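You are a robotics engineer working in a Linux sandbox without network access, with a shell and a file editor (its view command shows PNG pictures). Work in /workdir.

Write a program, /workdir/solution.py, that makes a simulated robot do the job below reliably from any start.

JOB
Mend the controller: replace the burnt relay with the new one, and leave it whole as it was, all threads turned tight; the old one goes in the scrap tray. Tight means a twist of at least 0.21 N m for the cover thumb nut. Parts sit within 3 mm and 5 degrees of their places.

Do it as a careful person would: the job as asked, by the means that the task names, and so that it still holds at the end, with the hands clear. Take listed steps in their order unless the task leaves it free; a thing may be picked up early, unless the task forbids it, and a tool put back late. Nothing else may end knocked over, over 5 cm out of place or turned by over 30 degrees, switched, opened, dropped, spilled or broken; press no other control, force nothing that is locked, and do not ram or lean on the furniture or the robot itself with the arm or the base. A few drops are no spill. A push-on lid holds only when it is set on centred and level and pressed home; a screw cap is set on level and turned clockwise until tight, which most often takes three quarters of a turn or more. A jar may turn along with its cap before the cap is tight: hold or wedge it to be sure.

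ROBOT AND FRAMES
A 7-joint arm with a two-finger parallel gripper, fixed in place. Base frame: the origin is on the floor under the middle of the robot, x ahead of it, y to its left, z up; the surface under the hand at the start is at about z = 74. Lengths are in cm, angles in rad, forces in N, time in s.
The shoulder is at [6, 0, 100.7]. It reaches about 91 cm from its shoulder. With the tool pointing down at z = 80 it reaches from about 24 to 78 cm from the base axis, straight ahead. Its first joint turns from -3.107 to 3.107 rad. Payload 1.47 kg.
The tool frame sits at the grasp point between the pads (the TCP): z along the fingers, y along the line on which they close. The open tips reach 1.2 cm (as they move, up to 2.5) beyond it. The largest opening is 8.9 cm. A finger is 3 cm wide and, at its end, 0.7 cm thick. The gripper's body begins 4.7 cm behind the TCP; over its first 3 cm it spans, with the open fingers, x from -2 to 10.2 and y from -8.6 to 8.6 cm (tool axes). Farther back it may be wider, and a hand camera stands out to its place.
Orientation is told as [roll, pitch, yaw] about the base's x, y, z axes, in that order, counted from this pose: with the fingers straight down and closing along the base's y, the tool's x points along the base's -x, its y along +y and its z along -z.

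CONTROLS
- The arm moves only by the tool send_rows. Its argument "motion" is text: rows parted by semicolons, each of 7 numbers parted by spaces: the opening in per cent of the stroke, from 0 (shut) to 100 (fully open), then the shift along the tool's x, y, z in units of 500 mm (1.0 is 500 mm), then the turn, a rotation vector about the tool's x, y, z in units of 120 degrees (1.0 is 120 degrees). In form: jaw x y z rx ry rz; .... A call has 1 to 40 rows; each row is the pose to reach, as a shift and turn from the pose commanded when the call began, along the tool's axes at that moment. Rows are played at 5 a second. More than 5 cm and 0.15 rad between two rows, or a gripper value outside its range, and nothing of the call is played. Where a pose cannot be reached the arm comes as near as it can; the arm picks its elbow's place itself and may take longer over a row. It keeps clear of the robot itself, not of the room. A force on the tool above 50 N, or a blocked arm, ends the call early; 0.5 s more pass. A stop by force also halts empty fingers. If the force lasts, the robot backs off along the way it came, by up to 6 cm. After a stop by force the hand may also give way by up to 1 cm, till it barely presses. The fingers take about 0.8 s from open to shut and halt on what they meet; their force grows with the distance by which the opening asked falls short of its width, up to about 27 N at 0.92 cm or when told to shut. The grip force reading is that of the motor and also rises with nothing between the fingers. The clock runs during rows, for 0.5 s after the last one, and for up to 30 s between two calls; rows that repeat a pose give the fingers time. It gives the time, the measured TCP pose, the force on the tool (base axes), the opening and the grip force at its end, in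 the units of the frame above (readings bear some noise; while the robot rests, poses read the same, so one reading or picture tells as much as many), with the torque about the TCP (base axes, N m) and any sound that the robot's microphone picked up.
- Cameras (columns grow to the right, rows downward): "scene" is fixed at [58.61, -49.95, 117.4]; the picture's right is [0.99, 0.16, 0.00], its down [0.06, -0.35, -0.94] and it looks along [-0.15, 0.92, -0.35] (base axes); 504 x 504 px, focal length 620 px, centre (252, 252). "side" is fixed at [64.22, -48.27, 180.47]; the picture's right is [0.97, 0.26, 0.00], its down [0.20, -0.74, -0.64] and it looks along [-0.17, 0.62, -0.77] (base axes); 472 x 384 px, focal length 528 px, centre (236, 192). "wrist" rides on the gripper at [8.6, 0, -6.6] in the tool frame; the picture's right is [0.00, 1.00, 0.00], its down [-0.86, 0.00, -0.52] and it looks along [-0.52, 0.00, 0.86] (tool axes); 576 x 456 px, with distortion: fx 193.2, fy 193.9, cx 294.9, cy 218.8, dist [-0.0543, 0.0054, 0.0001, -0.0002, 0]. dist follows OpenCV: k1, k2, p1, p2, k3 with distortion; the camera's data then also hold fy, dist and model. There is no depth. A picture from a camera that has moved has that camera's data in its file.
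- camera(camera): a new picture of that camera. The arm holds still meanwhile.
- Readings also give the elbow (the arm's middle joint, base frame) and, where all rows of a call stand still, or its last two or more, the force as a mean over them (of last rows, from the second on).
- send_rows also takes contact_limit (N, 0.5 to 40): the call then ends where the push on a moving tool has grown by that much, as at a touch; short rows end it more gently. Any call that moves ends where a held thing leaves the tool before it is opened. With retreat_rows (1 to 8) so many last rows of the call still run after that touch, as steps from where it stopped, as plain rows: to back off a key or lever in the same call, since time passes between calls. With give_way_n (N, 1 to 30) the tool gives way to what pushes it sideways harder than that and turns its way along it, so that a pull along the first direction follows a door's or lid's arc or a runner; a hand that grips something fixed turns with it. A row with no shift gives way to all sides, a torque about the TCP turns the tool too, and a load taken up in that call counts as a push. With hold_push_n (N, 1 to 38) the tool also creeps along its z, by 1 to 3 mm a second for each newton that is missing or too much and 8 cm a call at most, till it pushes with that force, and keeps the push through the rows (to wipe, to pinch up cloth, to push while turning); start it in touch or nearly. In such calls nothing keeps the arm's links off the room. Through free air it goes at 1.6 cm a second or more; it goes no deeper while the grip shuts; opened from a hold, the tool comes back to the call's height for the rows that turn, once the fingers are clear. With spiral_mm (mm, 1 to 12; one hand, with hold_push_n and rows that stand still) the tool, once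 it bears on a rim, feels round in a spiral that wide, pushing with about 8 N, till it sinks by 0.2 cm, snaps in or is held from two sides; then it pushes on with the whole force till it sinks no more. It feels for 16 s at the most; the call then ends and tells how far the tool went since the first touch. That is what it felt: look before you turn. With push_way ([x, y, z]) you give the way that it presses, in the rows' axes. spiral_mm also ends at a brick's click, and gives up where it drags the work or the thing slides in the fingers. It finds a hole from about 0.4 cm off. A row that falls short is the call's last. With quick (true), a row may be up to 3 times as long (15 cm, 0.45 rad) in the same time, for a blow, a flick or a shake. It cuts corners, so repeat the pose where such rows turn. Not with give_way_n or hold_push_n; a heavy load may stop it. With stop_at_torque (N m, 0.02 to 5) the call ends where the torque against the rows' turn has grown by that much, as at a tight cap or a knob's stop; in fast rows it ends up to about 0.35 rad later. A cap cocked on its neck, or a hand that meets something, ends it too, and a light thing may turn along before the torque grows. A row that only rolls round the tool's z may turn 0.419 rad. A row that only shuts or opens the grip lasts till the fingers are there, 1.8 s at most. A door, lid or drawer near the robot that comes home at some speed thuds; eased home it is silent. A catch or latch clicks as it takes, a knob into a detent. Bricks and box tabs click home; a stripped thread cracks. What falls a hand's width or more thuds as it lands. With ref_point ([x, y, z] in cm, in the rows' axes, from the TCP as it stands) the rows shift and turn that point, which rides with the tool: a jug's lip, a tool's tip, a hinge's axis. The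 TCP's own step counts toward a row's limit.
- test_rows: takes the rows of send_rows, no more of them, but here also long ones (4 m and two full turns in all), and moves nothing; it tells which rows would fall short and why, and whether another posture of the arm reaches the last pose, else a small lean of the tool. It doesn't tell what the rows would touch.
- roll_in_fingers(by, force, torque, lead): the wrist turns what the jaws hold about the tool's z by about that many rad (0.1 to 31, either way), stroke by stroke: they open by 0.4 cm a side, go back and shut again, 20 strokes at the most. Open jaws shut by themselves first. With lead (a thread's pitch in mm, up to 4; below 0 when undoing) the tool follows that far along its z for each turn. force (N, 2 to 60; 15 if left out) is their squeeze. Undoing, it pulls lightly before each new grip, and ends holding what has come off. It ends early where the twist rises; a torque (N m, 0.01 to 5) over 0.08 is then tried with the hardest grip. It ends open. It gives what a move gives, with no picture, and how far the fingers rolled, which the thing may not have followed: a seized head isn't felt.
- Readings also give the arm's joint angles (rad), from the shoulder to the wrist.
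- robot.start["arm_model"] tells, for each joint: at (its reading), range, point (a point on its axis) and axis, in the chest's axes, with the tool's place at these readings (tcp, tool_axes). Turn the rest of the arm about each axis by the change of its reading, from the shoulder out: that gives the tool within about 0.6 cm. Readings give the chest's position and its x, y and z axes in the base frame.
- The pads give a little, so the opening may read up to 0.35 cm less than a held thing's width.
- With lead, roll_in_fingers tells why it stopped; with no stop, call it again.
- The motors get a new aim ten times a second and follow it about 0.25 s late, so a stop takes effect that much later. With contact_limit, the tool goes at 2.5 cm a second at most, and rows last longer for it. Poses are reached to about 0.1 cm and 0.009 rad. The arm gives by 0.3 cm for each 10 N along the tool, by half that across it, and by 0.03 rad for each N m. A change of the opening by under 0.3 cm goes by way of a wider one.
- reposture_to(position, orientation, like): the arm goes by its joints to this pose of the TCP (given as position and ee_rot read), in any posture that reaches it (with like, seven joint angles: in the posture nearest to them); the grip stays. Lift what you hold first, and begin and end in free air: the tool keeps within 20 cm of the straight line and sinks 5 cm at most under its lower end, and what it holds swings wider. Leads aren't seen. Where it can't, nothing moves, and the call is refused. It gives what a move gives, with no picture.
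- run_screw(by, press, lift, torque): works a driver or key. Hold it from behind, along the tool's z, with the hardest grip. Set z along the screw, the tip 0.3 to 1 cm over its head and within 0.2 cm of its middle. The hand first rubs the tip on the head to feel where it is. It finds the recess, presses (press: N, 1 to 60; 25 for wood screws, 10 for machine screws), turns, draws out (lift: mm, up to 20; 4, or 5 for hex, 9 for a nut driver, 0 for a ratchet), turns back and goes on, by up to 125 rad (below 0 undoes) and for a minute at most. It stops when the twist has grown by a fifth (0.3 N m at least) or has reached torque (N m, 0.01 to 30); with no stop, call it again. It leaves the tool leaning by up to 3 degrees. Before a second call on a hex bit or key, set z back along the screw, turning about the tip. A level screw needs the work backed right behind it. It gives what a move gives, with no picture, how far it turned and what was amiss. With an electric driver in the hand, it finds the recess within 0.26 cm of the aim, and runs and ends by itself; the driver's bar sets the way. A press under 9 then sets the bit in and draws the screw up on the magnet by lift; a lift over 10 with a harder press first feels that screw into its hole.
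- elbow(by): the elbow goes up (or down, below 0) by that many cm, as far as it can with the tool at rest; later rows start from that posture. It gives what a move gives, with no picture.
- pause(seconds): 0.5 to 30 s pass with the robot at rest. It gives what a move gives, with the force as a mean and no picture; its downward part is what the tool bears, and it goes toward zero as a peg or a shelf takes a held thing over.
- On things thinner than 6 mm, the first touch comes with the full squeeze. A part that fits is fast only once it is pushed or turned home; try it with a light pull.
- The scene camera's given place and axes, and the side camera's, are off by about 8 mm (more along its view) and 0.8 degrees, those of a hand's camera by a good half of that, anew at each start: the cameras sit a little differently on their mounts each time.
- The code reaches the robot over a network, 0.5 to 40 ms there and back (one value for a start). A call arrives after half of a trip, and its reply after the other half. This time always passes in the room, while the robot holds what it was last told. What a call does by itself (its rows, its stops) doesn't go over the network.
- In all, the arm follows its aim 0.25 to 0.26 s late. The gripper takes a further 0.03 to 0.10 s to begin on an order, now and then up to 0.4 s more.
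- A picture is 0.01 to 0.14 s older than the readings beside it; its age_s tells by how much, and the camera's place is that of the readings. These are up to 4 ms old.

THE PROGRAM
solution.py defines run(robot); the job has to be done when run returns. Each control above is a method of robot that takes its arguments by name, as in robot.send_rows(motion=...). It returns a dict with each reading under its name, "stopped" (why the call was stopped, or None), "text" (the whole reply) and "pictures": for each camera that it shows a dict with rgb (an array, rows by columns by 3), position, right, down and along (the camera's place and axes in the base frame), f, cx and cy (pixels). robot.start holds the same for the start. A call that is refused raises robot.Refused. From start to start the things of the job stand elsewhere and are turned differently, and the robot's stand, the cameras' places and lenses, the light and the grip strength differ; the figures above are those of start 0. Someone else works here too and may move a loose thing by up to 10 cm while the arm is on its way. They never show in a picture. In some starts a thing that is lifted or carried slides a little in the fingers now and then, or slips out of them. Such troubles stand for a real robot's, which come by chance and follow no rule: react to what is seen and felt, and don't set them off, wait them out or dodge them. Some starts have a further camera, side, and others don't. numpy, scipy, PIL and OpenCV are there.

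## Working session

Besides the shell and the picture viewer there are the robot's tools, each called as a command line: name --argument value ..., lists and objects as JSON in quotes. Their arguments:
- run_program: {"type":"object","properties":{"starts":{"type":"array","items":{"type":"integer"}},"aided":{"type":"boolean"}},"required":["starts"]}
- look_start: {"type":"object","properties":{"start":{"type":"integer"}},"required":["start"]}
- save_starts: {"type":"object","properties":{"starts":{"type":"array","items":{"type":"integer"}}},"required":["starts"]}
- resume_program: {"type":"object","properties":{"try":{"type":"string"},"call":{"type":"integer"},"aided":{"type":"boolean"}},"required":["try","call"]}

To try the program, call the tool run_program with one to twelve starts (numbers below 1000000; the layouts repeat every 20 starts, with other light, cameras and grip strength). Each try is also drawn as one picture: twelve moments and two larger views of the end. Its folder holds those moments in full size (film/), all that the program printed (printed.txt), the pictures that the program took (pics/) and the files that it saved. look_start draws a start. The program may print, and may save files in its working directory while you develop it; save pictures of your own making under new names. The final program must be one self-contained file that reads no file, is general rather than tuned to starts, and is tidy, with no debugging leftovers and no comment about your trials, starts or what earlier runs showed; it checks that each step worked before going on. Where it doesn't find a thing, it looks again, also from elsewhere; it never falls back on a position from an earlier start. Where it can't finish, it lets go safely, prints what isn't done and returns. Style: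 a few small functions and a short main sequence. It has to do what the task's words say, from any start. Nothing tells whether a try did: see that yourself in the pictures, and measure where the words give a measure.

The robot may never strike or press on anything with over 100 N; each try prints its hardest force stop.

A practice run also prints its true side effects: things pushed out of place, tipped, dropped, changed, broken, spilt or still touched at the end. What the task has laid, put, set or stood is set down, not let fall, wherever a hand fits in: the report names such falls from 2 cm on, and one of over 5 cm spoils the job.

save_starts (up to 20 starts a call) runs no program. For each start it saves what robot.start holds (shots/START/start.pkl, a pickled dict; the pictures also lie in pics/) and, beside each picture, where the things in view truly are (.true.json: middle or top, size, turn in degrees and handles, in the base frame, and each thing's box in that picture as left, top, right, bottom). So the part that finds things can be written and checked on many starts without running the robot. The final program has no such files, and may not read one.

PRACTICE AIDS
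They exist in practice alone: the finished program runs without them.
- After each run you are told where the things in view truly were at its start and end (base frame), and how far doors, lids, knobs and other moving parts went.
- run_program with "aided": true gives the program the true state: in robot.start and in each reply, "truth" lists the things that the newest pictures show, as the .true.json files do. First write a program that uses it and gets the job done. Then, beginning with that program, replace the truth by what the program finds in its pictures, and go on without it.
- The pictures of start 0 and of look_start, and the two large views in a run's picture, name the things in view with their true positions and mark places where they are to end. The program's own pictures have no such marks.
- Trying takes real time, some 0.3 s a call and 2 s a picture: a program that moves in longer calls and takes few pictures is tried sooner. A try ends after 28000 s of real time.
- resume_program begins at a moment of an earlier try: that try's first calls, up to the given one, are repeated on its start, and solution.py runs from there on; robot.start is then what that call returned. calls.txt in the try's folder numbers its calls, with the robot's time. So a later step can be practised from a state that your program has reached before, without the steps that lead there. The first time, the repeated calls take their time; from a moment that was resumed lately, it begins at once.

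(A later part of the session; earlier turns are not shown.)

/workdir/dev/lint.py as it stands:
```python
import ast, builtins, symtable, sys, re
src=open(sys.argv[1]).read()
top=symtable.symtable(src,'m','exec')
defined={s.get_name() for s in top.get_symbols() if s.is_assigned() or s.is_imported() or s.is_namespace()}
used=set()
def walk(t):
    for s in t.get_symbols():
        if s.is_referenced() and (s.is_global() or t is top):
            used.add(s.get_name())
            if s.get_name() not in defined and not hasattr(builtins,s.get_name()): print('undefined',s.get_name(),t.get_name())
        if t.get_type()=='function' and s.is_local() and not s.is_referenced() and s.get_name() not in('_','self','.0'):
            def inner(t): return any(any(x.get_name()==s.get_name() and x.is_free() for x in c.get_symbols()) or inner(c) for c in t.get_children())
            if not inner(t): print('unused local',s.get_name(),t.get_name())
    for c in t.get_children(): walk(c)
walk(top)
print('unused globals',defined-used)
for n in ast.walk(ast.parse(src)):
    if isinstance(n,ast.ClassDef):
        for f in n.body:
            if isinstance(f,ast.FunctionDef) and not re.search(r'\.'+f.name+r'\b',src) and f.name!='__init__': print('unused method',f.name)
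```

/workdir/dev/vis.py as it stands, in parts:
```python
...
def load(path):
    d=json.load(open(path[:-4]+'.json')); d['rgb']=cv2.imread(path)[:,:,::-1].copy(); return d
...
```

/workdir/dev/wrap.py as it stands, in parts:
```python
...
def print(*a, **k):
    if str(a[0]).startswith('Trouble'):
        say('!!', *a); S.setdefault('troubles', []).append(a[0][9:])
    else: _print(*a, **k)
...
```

```bash
cd /workdir; for s in 230 231 232 233 234 235 236 238; do echo == $s; awk '/===== margin/{exit} /roll_in_fingers/' runs/039_start$s/trace.txt | sed -E "s/ +roll_in_fingers \{'by': ([0-9.]+), 'lead': 1.0, 'torque': ([0-9.]+)\}/ \2/; s/F \[.*q \[[^]]*\]//; s/the twist at the wrist rose to the torque asked for/TW/; s/screw_on>//; s/tighten//" | cut -c1-170; done
```

```text
== 230
  430.5     0.25 [10.77  0.02 10.51  0.    0.   -1.74]  ['fingers rolled: 0.017', 'strokes: 2', 'stopped: TW']
  444.9     0.38 [10.78  0.06 10.5   0.01  0.   -1.87]  ['fingers rolled: 0.017', 'strokes: 2', 'stopped: TW']
  459.5     0.25 [10.76  0.02 10.51  0.01  0.   -1.84]  ['fingers rolled: 0.017', 'strokes: 2', 'stopped: TW']
  591.1     0.25 [-10.8    0.01  10.53   0.    -0.    -1.67]  ['fingers rolled: 0.192', 'strokes: 2', 'stopped: TW']
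  608.9     0.38 [-10.8   -0.05  10.48  -0.    -0.    -2.37]  ['fingers rolled: 0.995', 'strokes: 2']
  623.7     0.25 [-10.82  -0.03  10.51  -0.01   0.    -1.27]  ['fingers rolled: 0.0', 'strokes: 2', 'stopped: TW']
== 231
  411.0     0.25 [10.87 -0.01 10.48 -0.    0.   -1.95]  ['fingers rolled: 0.017', 'strokes: 2', 'stopped: TW']
  425.6     0.38 [10.87  0.01 10.47 -0.   -0.   -1.92]  ['fingers rolled: 0.017', 'strokes: 2', 'stopped: TW']
  440.0     0.25 [10.86 -0.03 10.47 -0.   -0.   -1.87]  ['fingers rolled: 0.017', 'strokes: 2', 'stopped: TW']
  566.6     0.25 [-10.82   0.11  10.48   0.     0.    -1.32]  ['fingers rolled: 0.035', 'strokes: 2', 'stopped: TW']
  581.3     0.38 [-10.78   0.12  10.52   0.     0.    -1.43]  ['fingers rolled: 0.035', 'strokes: 2', 'stopped: TW']
  595.9     0.25 [-10.78   0.07  10.54   0.     0.    -1.4 ]  ['fingers rolled: 0.017', 'strokes: 2', 'stopped: TW']
== 232
  387.9     0.25 [10.86  0.09 10.37 -0.   -0.   -1.96]  ['fingers rolled: 0.017', 'strokes: 2', 'stopped: TW']
  403.5     0.38 [10.88  0.1  10.48 -0.   -0.   -2.04]  ['fingers rolled: 0.017', 'strokes: 2', 'stopped: TW']
  418.0     0.25 [10.86  0.06 10.49 -0.01 -0.   -2.  ]  ['fingers rolled: 0.035', 'strokes: 2', 'stopped: TW']
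  545.7     0.25 [-10.77   0.09  10.54   0.     0.    -1.53]  ['fingers rolled: 0.035', 'strokes: 2', 'stopped: TW']
  560.0     0.38 [-10.74   0.13  10.52   0.    -0.    -1.6 ]  ['fingers rolled: 0.175', 'strokes: 2', 'stopped: TW']
  574.5     0.25 [-10.74   0.15  10.54   0.     0.    -1.57]  ['fingers rolled: 0.017', 'strokes: 2', 'stopped: TW']
== 233
  373.5     0.25 [10.79  0.01 10.52  0.   -0.   -1.32]  ['fingers rolled: 0.471', 'strokes: 2', 'stopped: TW']
  391.5     0.38 [10.85  0.03 10.54  0.01 -0.   -2.26]  ['fingers rolled: 0.995', 'strokes: 2']
  405.8     0.25 [10.84  0.05 10.55 -0.   -0.   -1.82]  ['fingers rolled: 0.017', 'strokes: 2', 'stopped: TW']
  586.4     0.25 [-10.79  -0.1   10.5   -0.     0.    -1.25]  ['fingers rolled: 0.209', 'strokes: 2', 'stopped: TW']
  601.2     0.38 [-10.79  -0.12  10.48  -0.     0.    -1.23]  ['fingers rolled: 0.035', 'strokes: 2', 'stopped: TW']
  615.5     0.25 [-10.8   -0.1   10.49  -0.     0.    -1.19]  ['fingers rolled: 0.017', 'strokes: 2', 'stopped: TW']
== 234
  402.5     0.25 [10.72 -0.01 10.49  0.    0.   -1.35]  ['fingers rolled: 0.017', 'strokes: 2', 'stopped: TW']
  412.0     0.38 [10.85  0.11 10.47 -0.    0.   -2.22]  ['fingers rolled: 0.995', 'strokes: 1']
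  428.2     0.25 [10.76  0.05 10.51  0.    0.   -1.42]  ['fingers rolled: 0.017', 'strokes: 2', 'stopped: TW']
  568.9     0.25 [-10.89   0.01  10.53   0.01  -0.    -1.37]  ['fingers rolled: 0.017', 'strokes: 2', 'stopped: TW']
  586.1     0.38 [-10.9   -0.05  10.5    0.01  -0.01  -2.24]  ['fingers rolled: 0.995', 'strokes: 2']
  600.9     0.25 [-10.89   0.01  10.5    0.01  -0.01  -1.37]  ['fingers rolled: 0.017', 'strokes: 2', 'stopped: TW']
== 235
  416.1     0.25 [10.81  0.05 10.51  0.    0.   -1.74]  ['fingers rolled: 0.017', 'strokes: 2', 'stopped: TW']
  431.2     0.38 [10.86  0.08 10.51  0.    0.   -1.88]  ['fingers rolled: 0.035', 'strokes: 2', 'stopped: TW']
  445.2     0.25 [10.84  0.12 10.52  0.01  0.01 -1.62]  ['fingers rolled: 0.017', 'strokes: 2', 'stopped: TW']
  636.7     0.25 [-10.83   0.04  10.5   -0.    -0.    -1.36]  ['fingers rolled: 0.192', 'strokes: 2', 'stopped: TW']
  652.1     0.38 [-10.83   0.04  10.51   0.    -0.    -1.52]  ['fingers rolled: 0.279', 'strokes: 2', 'stopped: TW']
  666.3     0.25 [-10.86   0.08  10.52   0.     0.    -1.21]  ['fingers rolled: 0.017', 'strokes: 2', 'stopped: TW']
== 236
  389.1     0.25 [10.78  0.02 10.5  -0.    0.   -2.08]  ['fingers rolled: 0.192', 'strokes: 2', 'stopped: TW']
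  404.4     0.38 [10.76  0.01 10.5   0.    0.   -2.12]  ['fingers rolled: 0.279', 'strokes: 2', 'stopped: TW']
  418.6     0.25 [10.78  0.05 10.52  0.    0.   -1.78]  ['fingers rolled: 0.017', 'strokes: 2', 'stopped: TW']
  555.4     0.25 [-10.78  -0.    10.47  -0.    -0.    -1.47]  ['fingers rolled: 0.192', 'strokes: 2', 'stopped: TW']
  571.5     0.38 [-10.79  -0.07  10.5   -0.    -0.01  -1.37]  ['fingers rolled: 0.454', 'strokes: 2', 'stopped: TW']
  585.5     0.25 [-10.79  -0.04  10.5   -0.    -0.01  -1.29]  ['fingers rolled: 0.017', 'strokes: 2', 'stopped: TW']
== 238
  409.1     0.25 [10.82  0.1  10.4   0.    0.01 -1.97]  ['fingers rolled: 0.017', 'strokes: 2', 'stopped: TW']
  425.6     0.38 [10.82  0.08 10.4   0.01  0.01 -2.13]  ['fingers rolled: 0.279', 'strokes: 2', 'stopped: TW']
  441.1     0.25 [10.8   0.14 10.53  0.    0.01 -1.83]  ['fingers rolled: 0.035', 'strokes: 2', 'stopped: TW']
  574.0     0.25 [-10.86  -0.01  10.46   0.     0.    -1.54]  ['fingers rolled: 0.035', 'strokes: 2', 'stopped: TW']
  590.0     0.38 [-10.85  -0.01  10.38   0.01   0.    -1.57]  ['fingers rolled: 0.017', 'strokes: 2', 'stopped: TW']
  605.5     0.25 [-10.84   0.05  10.42   0.     0.    -1.53]  ['fingers rolled: 0.035', 'strokes: 2', 'stopped: TW']
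```

```bash
cd /workdir; grep -n roll_in runs/039_start234/calls.txt; python - <<'E'
import pickle,glob
for f in sorted(glob.glob('shots/*/start.pkl'))[:2]:
    d=pickle.load(open(f,'rb')); print(f, [k for k in d], d['text'][:600])
E
```

```text
217:217 402.5 s roll_in_fingers
221:221 412.0 s roll_in_fingers
226:226 428.2 s roll_in_fingers
301:301 568.9 s roll_in_fingers
305:305 586.1 s roll_in_fingers
309:309 600.9 s roll_in_fingers
333:333 641.5 s roll_in_fingers
335:335 653.4 s roll_in_fingers
337:337 664.9 s roll_in_fingers
364:364 710.3 s roll_in_fingers
366:366 721.8 s roll_in_fingers
368:368 733.3 s roll_in_fingers
shots/0/start.pkl ['stopped', 'text', 't', 'position', 'ee_rot', 'ft_force', 'moment', 'gripper_width', 'finger_force', 'joint angles', 'elbow', 'chest position', 'chest axes', 'pictures', 'arm_model'] t: 0.0
position: [15.58, 34.85, 106.35]
ee_rot: [0.0, 0.0, 0.0]
ft_force: [1.1, -0.2, 1.0]
moment: [0.0, 0.03, 0.02]
gripper_width: 8.87
finger_force: 0.2
joint angles: [1.283, -0.398, 0.016, 2.155, 0.005, 1.386, -1.845]
elbow: [3.97, -6.17, 129.7]
chest position: [0.01, -0.01, 100.69]
chest axes: [[1.0, 0.0, 0.0], [0.0, 1.0, 0.0], [0.0, 0.0, 1.0]]
shots/1/start.pkl ['stopped', 'text', 't', 'position', 'ee_rot', 'ft_force', 'moment', 'gripper_width', 'finger_force', 'joint angles', 'elbow', 'chest position', 'chest axes', 'pictures', 'arm_model'] t: 0.0
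position: [11.72, 40.0, 101.69]
ee_rot: [0.0, 0.0, 0.0]
ft_force: [0.4, 1.0, -0.6]
moment: [0.05, 0.02, -0.02]
gripper_width: 8.9
finger_force: 0.1
joint angles: [1.426, -0.246, 0.002, 2.155, 0.0, 1.234, -1.714]
elbow: [5.83, -1.89, 130.35]
chest position: [0.01, 0.01, 100.7]
chest axes: [[1.0, 0.0, 0.0], [0.0, 1.0, 0.0], [0.0, 0.0, 1.0]]
```

```bash
cd /workdir; cat > dev/tq3.py <<'E'
import numpy as np
def run(robot):
    p = np.array(robot.start['position']); S = dict(j=robot.start['joint angles'][6])
    def yaw():
        r = robot.camera(camera='wrist')
        return min([t for t in r['truth'] if 'nut' in t['name']], key=lambda t: np.linalg.norm(np.array(t['centre']) - p))['yaw']
    def rows(jaw, angles, **k):
        r = robot.send_rows(motion='; '.join(f'{jaw} 0 0 0 0 0 {a/2.0944:.6f}' for a in angles), **k); S['j'] = r['joint angles'][6]; return r
    def turn(jaw, by, rate, **k):
        return rows(jaw, np.linspace(0, by, int(abs(by)/rate)+2)[1:], **k)
    def regrip(to=0, jaw=0):
        rows(42, [0, 0]); turn(42, to-S['j'], .4); return rows(jaw, [0, 0])
    y0 = yaw()
    def rel(): return round((yaw() - y0 + 180) % 360 - 180)
    regrip(); print('chatter', [robot.pause(seconds=.5)['moment'][2] for _ in range(12)])
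    r = turn(0, .1, .05); print('after .1', r['moment'][2], [robot.pause(seconds=.5)['moment'][2] for _ in range(8)], rel())
    for rate in (.03, .1, .4, .4):
        regrip(-1); r = turn(0, min(2, rate*38), rate); print('slide', rate, r['moment'][2], rel())
    for k in range(6):
        regrip(.09*k); r = turn(0, .3, .1)
    print('regrips', rel())
    regrip(1); turn(0, -.2, .1); turn(0, -1, .4); print('undone', rel())
    regrip(-1); out = []
    for k in range(34):
        r = turn(0, .05, .06); ms = [r['moment'][2]] + [robot.pause(seconds=.5)['moment'][2] for _ in range(2)]
        out.append(f"{rel() if k % 2 else ''}:{ms}")
    print(' '.join(out))
    rows(42, [0, 0])
E
cp dev/tq3.py solution.py
```

```text
(no output)
```

resume_program --try "039_start234" --call 309 --aided true

```text
start 234: the program ran to its end; ended at 792 s after 200 calls; force stops 0; side effects: none; picture: runs/040_start234/film.png
truly, at the start (base frame, cm): controller cover middle [37.2, 31.8, 82.7], turned -45.0 degrees; relay middle [40.0, 6.8, 76.5], turned -179.0 degrees; cover thumb nut middle [29.6, 39.5, 82.4], turned -45.0 degrees; cover thumb nut middle [44.8, 24.2, 82.4], turned -45.0 degrees; scrap tray top [59.1, 18.4, 74.4], turned -45.0 degrees; kiln controller middle [37.2, 31.8, 78.2], turned -45.0 degrees; leaflet middle [49.3, 53.7, 87.3], turned -57.0 degrees
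truly, at the end (base frame, cm): controller cover middle [37.1, 31.8, 82.7], turned -45.0 degrees; relay middle [40.0, 6.8, 76.5], turned -179.0 degrees; cover thumb nut middle [29.5, 39.4, 82.4], turned 71.0 degrees; cover thumb nut middle [44.8, 24.2, 82.4], turned -171.0 degrees; scrap tray top [59.1, 18.4, 74.4], turned -45.0 degrees; kiln controller middle [37.1, 31.8, 78.2], turned -45.0 degrees; leaflet middle [49.3, 53.7, 87.3], turned -57.0 degrees; spares holder middle [47.8, 9.2, 75.1], turned -45.0 degrees; scrap tray middle [59.1, 18.4, 75.5], turned -45.0 degrees
chatter [0.0, 0.0, 0.01, 0.0, -0.03, -0.03, -0.02, -0.01, -0.02, -0.03, -0.02, -0.03]
after .1 0.21 [0.16, 0.13, 0.08, 0.06, 0.02, 0.01, -0.01, -0.05] 0
slide 0.03 0.33 0
slide 0.1 0.11 0
slide 0.4 0.11 -2
slide 0.4 0.1 -3
regrips -3
undone -1
:[0.03, 0.03, 0.02] -1:[0.24, 0.16, 0.25] :[0.3, 0.29, 0.29] -1:[0.28, 0.26, 0.2] :[0.17, 0.18, 0.14] -1:[0.23, 0.13, 0.13] :[0.19, 0.13, 0.04] -1:[0.15, 0.12, 0.05] :[0.12, 0.07, 0.06] -1:[0.07, 0.09, 0.02] :[0.01, 0.0, -0.07] -1:[0.22, 0.14, 0.08] :[0.26, 0.23, 0.21] -2:[0.29, 0.22, 0.22] :[0.23, 0.18, 0.27] -2:[0.24, 0.21, 0.15] :[0.19, 0.23, 0.14] -2:[0.18, 0.15, 0.09] :[0.11, 0.11, 0.12] -2:[0.14, 0.1, 0.04] :[0.1, 0.04, 0.01] -2:[0.04, -0.01, 0.0] :[0.25, 0.24, 0.13] -2:[0.36, 0.28, 0.21] :[0.28, 0.22, 0.21] -2:[0.2, 0.18, 0.22] :[0.17, 0.21, 0.11] -2:[0.11, 0.14, 0.14] :[0.07, 0.06, 0.06] -2:[0.15, 0.03, 0.01] :[0.1, 0.09, 0.01] -2:[0.01, -0.04, -0.05] :[0.1, 0.07, 0.12] -2:[0.25, 0.22, 0.21]
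```

```bash
cd /workdir; cp dev/main.py dev/main_v10.py; cp dev/main.py solution.py; cat dev/cs.py; grep camera runs/032_start113/calls.txt | awk '{print NR": "$1" "$2}' | awk '$3>590 && $3<880' | tr '\n' ';'; ls runs/032_start113/pics | head -5;  ls runs/032_start113/pics | wc -l
```

```text
import sys, cv2, numpy as np
run, cols, scale = sys.argv[1], int(sys.argv[2]), float(sys.argv[3])
ims=[]
for n in sys.argv[4:]:
    im=cv2.imread(f'/workdir/runs/{run}/pics/{int(n):03d}_wrist.png'); im=np.uint8(255*(im/255)**.8)
    im=cv2.resize(im,None,fx=scale,fy=scale,interpolation=cv2.INTER_AREA if scale<1 else cv2.INTER_CUBIC); cv2.putText(im,n,(5,20),0,.7,(0,255,0),2); ims.append(im)
while len(ims)%cols: ims.append(0*ims[0])
cv2.imwrite('/workdir/dev/cs.png',np.vstack([np.hstack(ims[i:i+cols]) for i in range(0,len(ims),cols)]))
66: 386 590.5;67: 399 611.0;68: 401 614.3;69: 403 615.9;70: 407 622.2;71: 409 623.7;72: 413 630.0;73: 415 631.6;74: 416 631.9;75: 418 633.6;76: 422 639.9;77: 426 651.1;78: 438 674.1;79: 440 677.5;80: 442 679.0;81: 445 681.4;82: 447 682.9;83: 448 683.3;84: 450 685.0;85: 453 687.0;86: 455 688.5;87: 456 688.9;88: 458 691.0;89: 462 697.3;90: 466 708.5;91: 478 731.5;92: 480 734.8;93: 482 736.4;94: 485 738.7;95: 487 740.3;96: 488 740.6;97: 490 742.3;98: 493 746.5;99: 495 748.0;100: 507 770.1;101: 509 773.5;102: 511 775.1;103: 514 779.4;104: 516 781.0;105: 530 797.6;106: 532 801.0;107: 534 802.6;108: 537 806.7;109: 539 808.3;110: 556 839.1;111: 558 842.5;112: 560 844.0;113: 563 846.4;114: 565 847.9;115: 574 864.2;116: 580 873.0;000_scene.json
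000_scene.png
000_side.json
000_side.png
000_wrist.json
256
```

```bash
cd /workdir/dev; python cs.py 032_start113 4 0.6 66 70 74 75 76 77 81 84 88 89 90 95 99 104 109 114
```

```text
[ WARN:0@0.009] global loadsave.cpp:275 findDecoder imread_('/workdir/runs/032_start113/pics/066_wrist.png'): can't open/read file: check file path/integrity
Traceback (most recent call last):
  File "/workdir/dev/cs.py", line 5, in <module>
    im=cv2.imread(f'/workdir/runs/{run}/pics/{int(n):03d}_wrist.png'); im=np.uint8(255*(im/255)**.8)
                                                                                        ~~^~~~
TypeError: unsupported operand type(s) for /: 'NoneType' and 'int'
```

View /workdir/dev/cs.png

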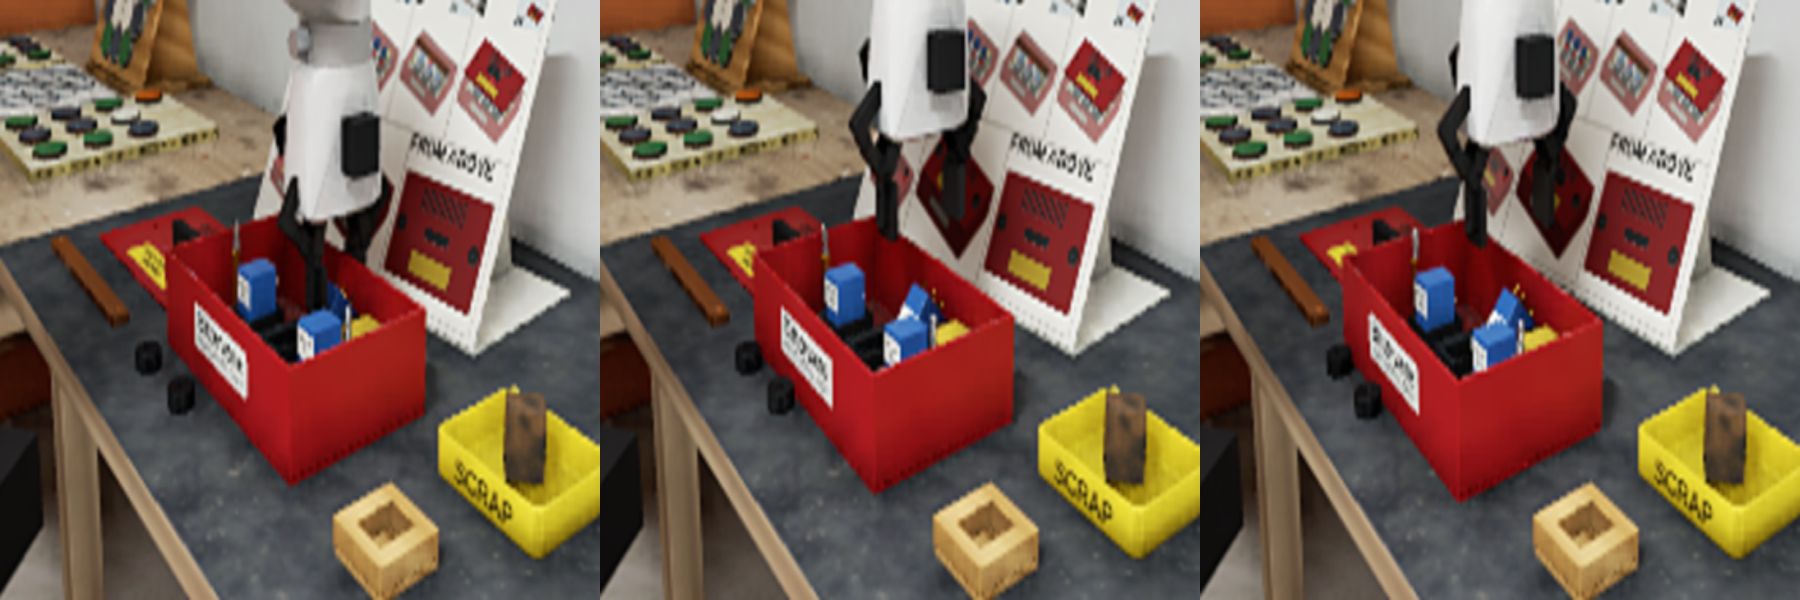

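```bash
cd /workdir/dev; L=($(ls ../runs/032_start113/pics/*.png | xargs -n1 basename | cut -c1-3 | uniq)); echo ${#L[@]} ${L[@]:60:20}; python cs.py 032_start113 4 0.6 $(for k in 66 70 74 75 76 77 81 84 88 89 90 95 99 104 109 114; do echo $((10#${L[$k]})); done)
```

```text
126 407 411 413 415 418 420 434 447 449 451 456 458 462 464 465 467 471 475 488 490
```

View /workdir/dev/cs.png

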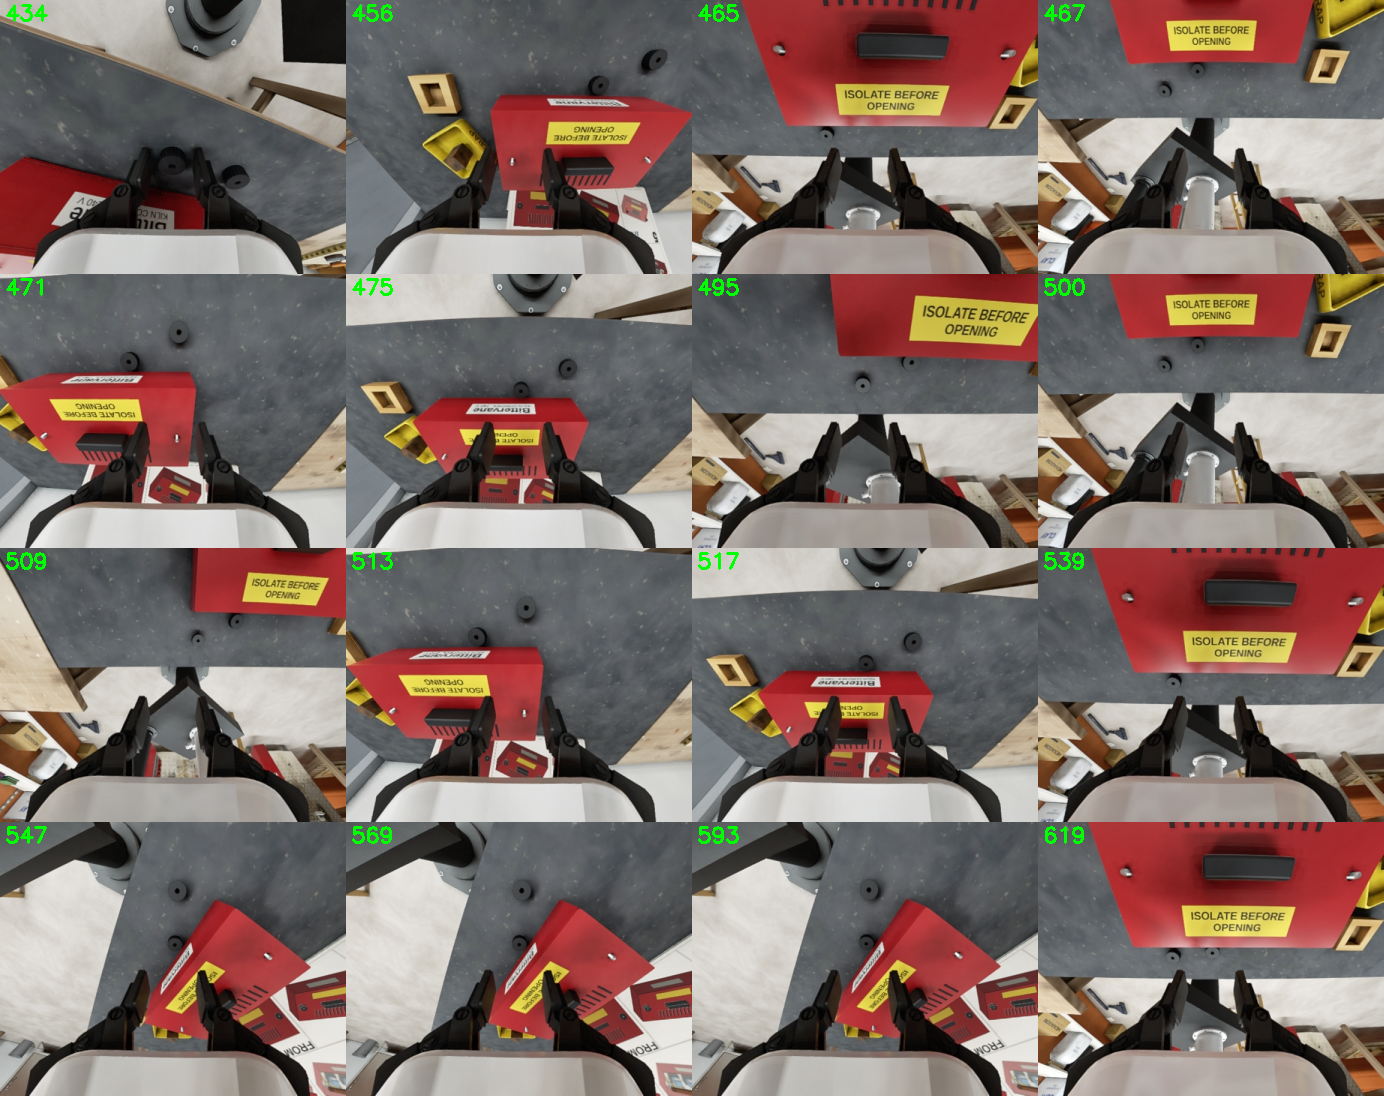

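```bash
cd /workdir; cmp dev/main.py solution.py && echo same; cd dev; python lint.py main.py | tail -8
```

```text
same
unused local angle path
unused local pitch roll
unused local part others
unused local before measure_case
unused local top drag
unused local view scrap
unused local spots scrap
unused globals {'NUT', 'run'}
```

run_program --starts '[124,125,126,127,128,129,130,131,132,133,134,135]'

```text
start 124: the program ran to its end; ended at 1040 s after 657 calls; force stops 0; side effects: none; picture: runs/041_start124/film.png
truly, at the start (base frame, cm): controller cover middle [40.7, 42.4, 82.7], turned -45.0 degrees; relay middle [41.7, 19.7, 76.5], turned 162.0 degrees; cover thumb nut middle [33.1, 50.1, 82.4], turned -45.0 degrees; cover thumb nut middle [48.4, 34.8, 82.4], turned -45.0 degrees; scrap tray top [62.6, 29.0, 74.4], turned -45.0 degrees; kiln controller middle [40.7, 42.4, 78.2], turned -45.0 degrees; spares holder middle [51.3, 19.8, 75.1], turned -45.0 degrees; scrap tray middle [62.6, 29.0, 75.5], turned -45.0 degrees; leaflet middle [66.2, 58.1, 87.3], turned -47.0 degrees
truly, at the end (base frame, cm): controller cover middle [40.7, 42.5, 82.7], turned -45.0 degrees; relay middle [40.7, 42.4, 77.8], turned 135.0 degrees; cover thumb nut middle [33.1, 50.1, 82.4], turned -115.0 degrees; cover thumb nut middle [48.3, 34.8, 82.4], turned -133.0 degrees; burnt relay middle [62.7, 29.1, 76.9], turned 0.0 degrees; scrap tray top [62.7, 29.0, 74.4], turned -45.0 degrees; kiln controller middle [40.7, 42.4, 78.2], turned -45.0 degrees; leaflet middle [66.2, 58.1, 87.3], turned -47.0 degrees; spares holder middle [51.3, 19.8, 75.1], turned -45.0 degrees; scrap tray middle [62.7, 29.0, 75.5], turned -45.0 degrees
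Trouble: the cover has moved
Trouble: it slipped out of the fingers
The controller is mended.

start 125: the program ran to its end; ended at 900 s after 535 calls; force stops 0; side effects: none; picture: runs/041_start125/film.png
truly, at the start (base frame, cm): controller cover middle [37.2, 38.9, 82.7], turned -45.0 degrees; relay middle [56.3, 8.5, 76.5], turned -8.0 degrees; cover thumb nut middle [29.6, 46.5, 82.4], turned -45.0 degrees; cover thumb nut middle [44.8, 31.3, 82.4], turned -45.0 degrees; scrap tray top [59.1, 25.5, 74.4], turned -45.0 degrees; spares holder middle [47.8, 16.3, 75.1], turned -45.0 degrees; kiln controller middle [37.2, 38.9, 78.2], turned -45.0 degrees; scrap tray middle [59.1, 25.5, 75.5], turned -45.0 degrees; leaflet middle [60.0, 48.3, 87.3], turned -46.0 degrees
truly, at the end (base frame, cm): controller cover middle [37.1, 38.9, 82.7], turned -45.0 degrees; relay middle [37.1, 38.8, 77.8], turned -45.0 degrees; cover thumb nut middle [29.5, 46.4, 82.4], turned -37.0 degrees; cover thumb nut middle [44.8, 31.2, 82.4], turned 38.0 degrees; burnt relay middle [59.0, 25.3, 76.9], turned 0.0 degrees; scrap tray top [59.2, 25.5, 74.4], turned -45.0 degrees; kiln controller middle [37.1, 38.8, 78.2], turned -45.0 degrees; leaflet middle [60.0, 48.3, 87.3], turned -46.0 degrees; spares holder middle [47.8, 16.3, 75.1], turned -45.0 degrees; scrap tray middle [59.2, 25.5, 75.5], turned -45.0 degrees
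Trouble: it slipped out of the fingers
The controller is mended.

start 126: the program ran to its end; ended at 1090 s after 616 calls; force stops 0; side effects: none; picture: runs/041_start126/film.png
truly, at the start (base frame, cm): controller cover middle [44.3, 46.0, 82.7], turned -45.0 degrees; relay middle [64.2, 21.2, 76.5], turned -70.0 degrees; cover thumb nut middle [36.6, 53.6, 82.4], turned -45.0 degrees; cover thumb nut middle [51.9, 38.3, 82.4], turned -45.0 degrees; scrap tray top [66.2, 32.5, 74.4], turned -45.0 degrees; kiln controller middle [44.3, 46.0, 78.2], turned -45.0 degrees; spares holder middle [54.9, 23.3, 75.1], turned -45.0 degrees
truly, at the end (base frame, cm): controller cover middle [44.2, 45.9, 82.7], turned -45.0 degrees; relay middle [44.2, 45.9, 77.8], turned -45.0 degrees; cover thumb nut middle [36.6, 53.5, 82.4], turned -159.0 degrees; cover thumb nut middle [51.9, 38.3, 82.4], turned -155.0 degrees; burnt relay middle [66.2, 32.6, 76.9], turned 0.0 degrees; scrap tray top [66.2, 32.5, 74.4], turned -45.0 degrees; kiln controller middle [44.2, 45.9, 78.2], turned -45.0 degrees; leaflet middle [56.3, 68.5, 87.3], turned -57.0 degrees; spares holder middle [54.9, 23.3, 75.1], turned -45.0 degrees; scrap tray middle [66.2, 32.5, 75.5], turned -45.0 degrees
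Trouble: the left thumb nut is not tight on the cover
Trouble: the left thumb nut is not tight on the cover
The controller is mended.

start 127: the program ran to its end; ended at 907 s after 543 calls; force stops 0; side effects: none; picture: runs/041_start127/film.png
truly, at the start (base frame, cm): controller cover middle [40.7, 35.4, 82.7], turned -45.0 degrees; relay middle [36.2, 20.2, 76.5], turned 132.0 degrees; cover thumb nut middle [33.1, 43.0, 82.4], turned -45.0 degrees; cover thumb nut middle [48.4, 27.7, 82.4], turned -45.0 degrees; scrap tray top [62.6, 21.9, 74.4], turned -45.0 degrees; spares holder middle [51.3, 12.7, 75.1], turned -45.0 degrees
truly, at the end (base frame, cm): controller cover middle [40.7, 35.3, 82.7], turned -45.0 degrees; relay middle [40.7, 35.3, 77.8], turned 135.0 degrees; cover thumb nut middle [33.1, 43.0, 82.4], turned 100.0 degrees; cover thumb nut middle [48.4, 27.7, 82.4], turned 16.0 degrees; burnt relay middle [62.6, 21.8, 76.9], turned 0.0 degrees; scrap tray top [62.7, 21.9, 74.4], turned -45.0 degrees; kiln controller middle [40.7, 35.3, 78.2], turned -45.0 degrees; leaflet middle [48.3, 61.3, 87.3], turned -40.0 degrees; spares holder middle [51.3, 12.7, 75.1], turned -45.0 degrees; scrap tray middle [62.7, 21.9, 75.5], turned -45.0 degrees
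Trouble: it slipped out of the fingers
The controller is mended.

start 128: the program ran to its end; ended at 879 s after 504 calls; force stops 0; side effects: none; picture: runs/041_start128/film.png
truly, at the start (base frame, cm): controller cover middle [47.8, 28.3, 82.7], turned -45.0 degrees; relay middle [41.0, 14.0, 76.5], turned -137.0 degrees; cover thumb nut middle [40.2, 35.9, 82.4], turned -45.0 degrees; cover thumb nut middle [55.4, 20.6, 82.4], turned -45.0 degrees; scrap tray top [69.7, 14.8, 74.4], turned -45.0 degrees; kiln controller middle [47.8, 28.3, 78.2], turned -45.0 degrees; spares holder middle [58.4, 5.7, 75.1], turned -45.0 degrees; scrap tray middle [69.7, 14.8, 75.5], turned -45.0 degrees
truly, at the end (base frame, cm): controller cover middle [47.8, 28.2, 82.7], turned -45.0 degrees; relay middle [47.8, 28.2, 77.8], turned 135.0 degrees; cover thumb nut middle [40.1, 35.9, 82.4], turned 22.0 degrees; cover thumb nut middle [55.5, 20.7, 82.4], turned -50.0 degrees; burnt relay middle [69.7, 14.8, 76.9], turned -135.0 degrees; scrap tray top [69.7, 14.9, 74.4], turned -45.0 degrees; kiln controller middle [47.8, 28.3, 78.2], turned -45.0 degrees; leaflet middle [62.3, 51.2, 87.3], turned -47.0 degrees; spares holder middle [58.4, 5.7, 75.1], turned -45.0 degrees; scrap tray middle [69.7, 14.9, 75.5], turned -45.0 degrees
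The controller is mended.

start 129: the program ran to its end; ended at 1809 s after 1398 calls; force stops 0; side effects: none; picture: runs/041_start129/film.png
truly, at the start (base frame, cm): controller cover middle [37.2, 31.8, 82.7], turned -45.0 degrees; relay middle [32.3, 15.4, 76.5], turned 47.0 degrees; cover thumb nut middle [29.6, 39.5, 82.4], turned -45.0 degrees; cover thumb nut middle [44.8, 24.2, 82.4], turned -45.0 degrees; scrap tray top [59.1, 18.4, 74.4], turned -45.0 degrees; kiln controller middle [37.2, 31.8, 78.2], turned -45.0 degrees; leaflet middle [53.0, 48.8, 87.3], turned -44.0 degrees; spares holder middle [47.8, 9.2, 75.1], turned -45.0 degrees; scrap tray middle [59.1, 18.4, 75.5], turned -45.0 degrees
truly, at the end (base frame, cm): controller cover middle [37.2, 31.8, 82.7], turned -45.0 degrees; relay middle [32.3, 15.4, 76.5], turned 47.0 degrees; cover thumb nut middle [24.3, 26.4, 74.7], turned 68.0 degrees; cover thumb nut middle [25.4, 23.5, 74.7], turned 47.0 degrees; scrap tray top [59.1, 18.4, 74.4], turned -45.0 degrees; spares holder middle [47.8, 9.2, 75.1], turned -45.0 degrees; scrap tray middle [59.1, 18.4, 75.5], turned -45.0 degrees
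Trouble: it slipped out of the fingers
Trouble: the left thumb nut is not to be seen
Trouble: the left thumb nut is not to be seen
Trouble: the left thumb nut is not to be seen
Trouble: the left thumb nut is not to be seen
Trouble: the left thumb nut is not to be seen
Trouble: the left thumb nut is not to be seen
Trouble: the left thumb nut is not to be seen
Trouble: the left thumb nut is not to be seen
Trouble: the left thumb nut is not to be seen
Trouble: the left thumb nut is not to be seen
Trouble: the left thumb nut is not to be seen
Trouble: the left thumb nut is not to be seen
Trouble: the left thumb nut is not to be seen
Not done: take off the left nut; take off the cover; take out the keeper bar; put the burnt relay in the scrap tray; plug in the new relay; put the keeper bar back; put the cover back; screw on the right nut; screw on the left nut

start 130: the program ran to its end; ended at 913 s after 541 calls; force stops 0; side effects: none; picture: runs/041_start130/film.png
truly, at the start (base frame, cm): controller cover middle [37.2, 38.9, 82.7], turned -45.0 degrees; relay middle [62.6, 13.5, 76.5], turned -92.0 degrees; cover thumb nut middle [29.6, 46.5, 82.4], turned -45.0 degrees; cover thumb nut middle [44.8, 31.3, 82.4], turned -45.0 degrees; scrap tray top [59.1, 25.5, 74.4], turned -45.0 degrees; spares holder middle [47.8, 16.3, 75.1], turned -45.0 degrees; kiln controller middle [37.2, 38.9, 78.2], turned -45.0 degrees; scrap tray middle [59.1, 25.5, 75.5], turned -45.0 degrees; leaflet middle [52.2, 59.1, 87.3], turned -50.0 degrees
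truly, at the end (base frame, cm): controller cover middle [37.0, 38.8, 82.7], turned -45.0 degrees; relay middle [37.1, 38.8, 77.8], turned -45.0 degrees; cover thumb nut middle [29.5, 46.4, 82.4], turned -24.0 degrees; cover thumb nut middle [44.7, 31.2, 82.4], turned 9.0 degrees; burnt relay middle [59.1, 25.5, 76.9], turned 0.0 degrees; scrap tray top [59.1, 25.5, 74.4], turned -45.0 degrees; kiln controller middle [37.1, 38.8, 78.2], turned -45.0 degrees; leaflet middle [52.2, 59.1, 87.3], turned -50.0 degrees; spares holder middle [47.8, 16.3, 75.1], turned -45.0 degrees; scrap tray middle [59.1, 25.5, 75.5], turned -45.0 degrees
Trouble: it slipped out of the fingers
The controller is mended.

start 131: the program ran to its end; ended at 868 s after 510 calls; force stops 0; side effects: none; picture: runs/041_start131/film.png
truly, at the start (base frame, cm): controller cover middle [43.8, 1.2, 82.7], turned -90.0 degrees; relay middle [30.1, -30.6, 76.5], turned 180.0 degrees; cover thumb nut middle [43.8, 12.0, 82.4], turned -90.0 degrees; cover thumb nut middle [43.8, -9.6, 82.4], turned -90.0 degrees; scrap tray top [46.7, -21.9, 74.4], turned -110.0 degrees; leaflet middle [68.6, 8.9, 87.3], turned -98.0 degrees; kiln controller middle [43.8, 1.2, 78.2], turned -90.0 degrees
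truly, at the end (base frame, cm): controller cover middle [43.8, 1.2, 82.7], turned -90.0 degrees; relay middle [43.8, 1.2, 77.8], turned 90.0 degrees; cover thumb nut middle [43.8, 12.0, 82.4], turned 28.0 degrees; cover thumb nut middle [43.8, -9.6, 82.4], turned 5.0 degrees; burnt relay middle [46.6, -21.9, 76.9], turned 160.0 degrees; scrap tray top [46.7, -21.9, 74.4], turned -110.0 degrees; kiln controller middle [43.8, 1.2, 78.2], turned -90.0 degrees; leaflet middle [68.6, 8.9, 87.3], turned -98.0 degrees; scrap tray middle [46.7, -21.9, 75.5], turned -110.0 degrees; spares holder middle [35.3, -22.3, 75.1], turned -90.0 degrees
The controller is mended.

start 132: the program ran to its end; ended at 997 s after 571 calls; force stops 0; side effects: none; picture: runs/041_start132/film.png
truly, at the start (base frame, cm): controller cover middle [44.3, 31.8, 82.7], turned -45.0 degrees; relay middle [42.2, 14.3, 76.5], turned -142.0 degrees; cover thumb nut middle [36.6, 39.5, 82.4], turned -45.0 degrees; cover thumb nut middle [51.9, 24.2, 82.4], turned -45.0 degrees; scrap tray top [66.2, 18.4, 74.4], turned -45.0 degrees; spares holder middle [54.9, 9.2, 75.1], turned -45.0 degrees; kiln controller middle [44.3, 31.8, 78.2], turned -45.0 degrees; scrap tray middle [66.2, 18.4, 75.5], turned -45.0 degrees
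truly, at the end (base frame, cm): controller cover middle [44.3, 31.8, 82.7], turned -45.0 degrees; relay middle [44.3, 31.8, 77.8], turned 135.0 degrees; cover thumb nut middle [36.6, 39.4, 82.4], turned 20.0 degrees; cover thumb nut middle [52.0, 24.2, 82.4], turned -14.0 degrees; burnt relay middle [66.0, 18.4, 76.9], turned -90.0 degrees; scrap tray top [66.2, 18.4, 74.4], turned -45.0 degrees; kiln controller middle [44.3, 31.8, 78.2], turned -45.0 degrees; leaflet middle [65.4, 43.7, 87.3], turned -48.0 degrees; spares holder middle [54.9, 9.2, 75.1], turned -45.0 degrees; scrap tray middle [66.2, 18.4, 75.5], turned -45.0 degrees
Trouble: the left thumb nut is not tight on the cover
The controller is mended.

start 133: the program ran to its end; ended at 912 s after 537 calls; force stops 0; side effects: none; picture: runs/041_start133/film.png
truly, at the start (base frame, cm): controller cover middle [44.3, 31.8, 82.7], turned -45.0 degrees; relay middle [42.7, 13.0, 76.5], turned -113.0 degrees; cover thumb nut middle [36.6, 39.5, 82.4], turned -45.0 degrees; cover thumb nut middle [51.9, 24.2, 82.4], turned -45.0 degrees; scrap tray top [62.6, 18.7, 74.4], turned -107.0 degrees; kiln controller middle [44.3, 31.8, 78.2], turned -45.0 degrees; leaflet middle [57.9, 55.6, 87.3], turned -54.0 degrees
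truly, at the end (base frame, cm): controller cover middle [44.3, 31.8, 82.7], turned -45.0 degrees; relay middle [44.2, 31.9, 77.8], turned -45.0 degrees; cover thumb nut middle [36.6, 39.5, 82.4], turned -57.0 degrees; cover thumb nut middle [51.9, 24.2, 82.4], turned -34.0 degrees; burnt relay middle [62.6, 18.8, 76.9], turned -16.0 degrees; scrap tray top [62.6, 18.7, 74.4], turned -107.0 degrees; kiln controller middle [44.3, 31.8, 78.2], turned -45.0 degrees; leaflet middle [57.9, 55.6, 87.3], turned -54.0 degrees; scrap tray middle [62.6, 18.7, 75.5], turned -107.0 degrees; spares holder middle [54.9, 9.2, 75.1], turned -45.0 degrees
Trouble: the new relay has moved
The controller is mended.

start 134: the program ran to its end; ended at 903 s after 539 calls; force stops 0; side effects: none; picture: runs/041_start134/film.png
truly, at the start (base frame, cm): controller cover middle [37.2, 31.8, 82.7], turned -45.0 degrees; relay middle [40.0, 6.8, 76.5], turned -179.0 degrees; cover thumb nut middle [29.6, 39.5, 82.4], turned -45.0 degrees; cover thumb nut middle [44.8, 24.2, 82.4], turned -45.0 degrees; scrap tray top [59.1, 18.4, 74.4], turned -45.0 degrees; kiln controller middle [37.2, 31.8, 78.2], turned -45.0 degrees
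truly, at the end (base frame, cm): controller cover middle [37.2, 31.8, 82.7], turned -45.0 degrees; relay middle [37.1, 31.8, 77.8], turned 135.0 degrees; cover thumb nut middle [29.5, 39.4, 82.4], turned 45.0 degrees; cover thumb nut middle [44.8, 24.2, 82.4], turned -60.0 degrees; burnt relay middle [59.1, 18.3, 76.9], turned -90.0 degrees; scrap tray top [59.1, 18.4, 74.4], turned -45.0 degrees; kiln controller middle [37.1, 31.8, 78.2], turned -45.0 degrees; leaflet middle [49.3, 53.7, 87.3], turned -57.0 degrees; spares holder middle [47.8, 9.2, 75.1], turned -45.0 degrees; scrap tray middle [59.1, 18.4, 75.5], turned -45.0 degrees
Trouble: the cover has moved
The controller is mended.

start 135: the program ran to its end; ended at 856 s after 503 calls; force stops 0; side effects: none; picture: runs/041_start135/film.png
truly, at the start (base frame, cm): controller cover middle [33.7, 42.4, 82.7], turned -45.0 degrees; relay middle [53.4, 13.6, 76.5], turned -44.0 degrees; cover thumb nut middle [26.0, 50.1, 82.4], turned -45.0 degrees; cover thumb nut middle [41.3, 34.8, 82.4], turned -45.0 degrees; scrap tray top [55.6, 29.0, 74.4], turned -45.0 degrees; spares holder middle [44.3, 19.8, 75.1], turned -45.0 degrees; scrap tray middle [55.6, 29.0, 75.5], turned -45.0 degrees; kiln controller middle [33.7, 42.4, 78.2], turned -45.0 degrees
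truly, at the end (base frame, cm): controller cover middle [33.7, 42.5, 82.7], turned -45.0 degrees; relay middle [33.6, 42.5, 77.8], turned -45.0 degrees; cover thumb nut middle [26.0, 50.1, 82.4], turned -28.0 degrees; cover thumb nut middle [41.3, 34.8, 82.4], turned 16.0 degrees; burnt relay middle [55.8, 29.0, 76.9], turned 0.0 degrees; scrap tray top [55.6, 29.0, 74.4], turned -45.0 degrees; kiln controller middle [33.6, 42.5, 78.2], turned -45.0 degrees; leaflet middle [54.3, 61.3, 87.3], turned -41.0 degrees; spares holder middle [44.3, 19.8, 75.1], turned -45.0 degrees; scrap tray middle [55.6, 29.0, 75.5], turned -45.0 degrees
The controller is mended.
```

```bash
cd /workdir/dev; cat rep.py; for s in 126 132; do echo == $s; grep -B1 roll_in ../runs/041_start$s/calls.txt | grep -v '^--' | paste - - | awk '{print $5, $6, $6-$2}' | tr '\n' ';'; done; echo; grep camera ../runs/041_start129/calls.txt | awk '{print NR": "$1" "$2}' | head -50 | tr '\n' ';'; L=($(ls ../runs/041_start129/pics/*.png | xargs -n1 basename | cut -d_ -f1 | sort -n | uniq)); echo ${#L[@]};  python cs.py 041_start129 3 0.8 $(for k in 18 19 20 21 22 23; do echo $((10#${L[$k]})); done)
```

```text
# offline replay of an unaided try from its saved pictures
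import json, pickle, sys, os
from main import *
np.set_printoptions(precision=2, suppress=True, linewidth=200)
def pic(run,n):
    d=json.load(open(f'/workdir/runs/{run}/pics/{n:03d}_wrist.json')); d['rgb']=cv2.imread(f'/workdir/runs/{run}/pics/{n:03d}_wrist.png')[...,::-1].copy(); return d
class A(Arm):
    def __init__(s): s.tool=pose(40,35,90,rz=-.8)@DOWN; s.width=s.opening=8.87; s.holding=0; s.twist=0; s.wrist=0; s.joints=[0]*7
    def move(s,T,*a,**k): s.tool=T; return False
    def reaches(s,T): return True
def bench(run,case,cal,sur):
    b=Bench.__new__(Bench); b.arm=A(); b.calibration=(); b.slot=None; b.where={}; b.fitted=set(); b.part=b.held=None; b.failed=[]; b.misses=0
    b.queue=list(cal)+list(sur); b.picture=lambda: pic(run,b.queue.pop(0)); b.travel=lambda T:None
    calibrate(b,case); survey(b); return b
if __name__=='__main__':
    run='027_start107'
    b=bench(run,pose(40.7,35.4,74,rz=-np.pi/4),(8,10,13,15,19),(23,25,28))
    print(numbers(b.case),[ (p.name,numbers(inv(b.case)@T)) for p,T in b.where.items()])
    b.slot=0; b.fitted=set()
    for p in (*NUTS.values(),COVER,BAR): b.where[p]=b.at(*PARKING[p])
    b.where[BURNT]=b.where[TRAY]@pose(z=.4)
    state=dict(case=b.case,calibration=b.calibration,clutter=b.clutter,slot=0,where={p.name:T for p,T in b.where.items()})
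    pickle.dump(state,open('state107.pkl','wb'))
    out=[]
    for c,v in (((330,332),(338,341)),((356,358),(360,362)),((379,381),(383,385)),((403,406),(408,410))):
        b.arm.width=1; b.queue=list(c); b.measure_case(); b.arm.width=5; b.queue=list(v)
        T=b.spot(RELAY,[b.look(),b.look()]); print('case',numbers(inv(state['case'])@b.case),'relay mid',b.middle(RELAY,T),'\n',(inv(b.case)@T)[:3,:3].T.ravel())
        out.append((b.case,T))
        o=sorted(((b.cramped(g,w,RELAY)+e,w,e,g) for g,w,e in b.grips(RELAY,T)),key=lambda x:x[0])
        for cost,w,e,g in o[:8]:
            L=inv(b.case)@g; print('   cost %.1f w %.1f extra %.1f'%(cost,w,e),'tips',moved(L,[[0,-w/2-.8,TIP],[0,w/2+.8,TIP]]).ravel(),'z',L[:3,2])
    pickle.dump(out,open('poses107.pkl','wb'))
== 126
439 718.6 11.4;443 729.4 7.6;448 746.8 12.7;523 886.1 12.4;528 905.0 14.5;533 915.3 5.8;563 966.2 11.6;568 977.9 7.4;572 994.2 12.9;603 1058.0 24.4;607 1068.8 7.2;611 1083.3 11.1;== 132
440 720.0 11.1;445 735.6 11.4;450 750.9 11.3;520 881.1 11.8;524 899.1 14.5;528 907.3 5.1;557 956.3 11.1;562 974.9 14.5;566 991.0 12.6;
1: 3 2.2;2: 5 6.7;3: 7 8.6;4: 9 10.6;5: 11 14.4;6: 13 16.1;7: 16 23.2;8: 19 28.5;9: 21 31.1;10: 23 33.6;11: 26 38.2;12: 28 41.6;13: 76 130.5;14: 85 147.6;15: 88 150.8;16: 90 154.2;17: 150 256.4;18: 152 258.0;19: 153 258.4;20: 156 261.1;21: 158 262.7;22: 159 263.1;23: 162 266.3;24: 164 267.9;25: 165 268.3;26: 168 274.7;27: 171 278.1;28: 173 279.9;29: 176 282.9;30: 178 284.5;31: 179 284.9;32: 182 288.5;33: 184 290.1;34: 185 290.5;35: 187 294.6;36: 190 297.6;37: 192 299.2;38: 193 299.4;39: 196 301.1;40: 198 302.6;41: 199 302.8;42: 201 305.5;43: 203 309.5;44: 205 311.4;45: 207 313.3;46: 209 316.9;47: 212 320.7;48: 214 322.3;49: 215 322.7;50: 218 325.5;558
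```

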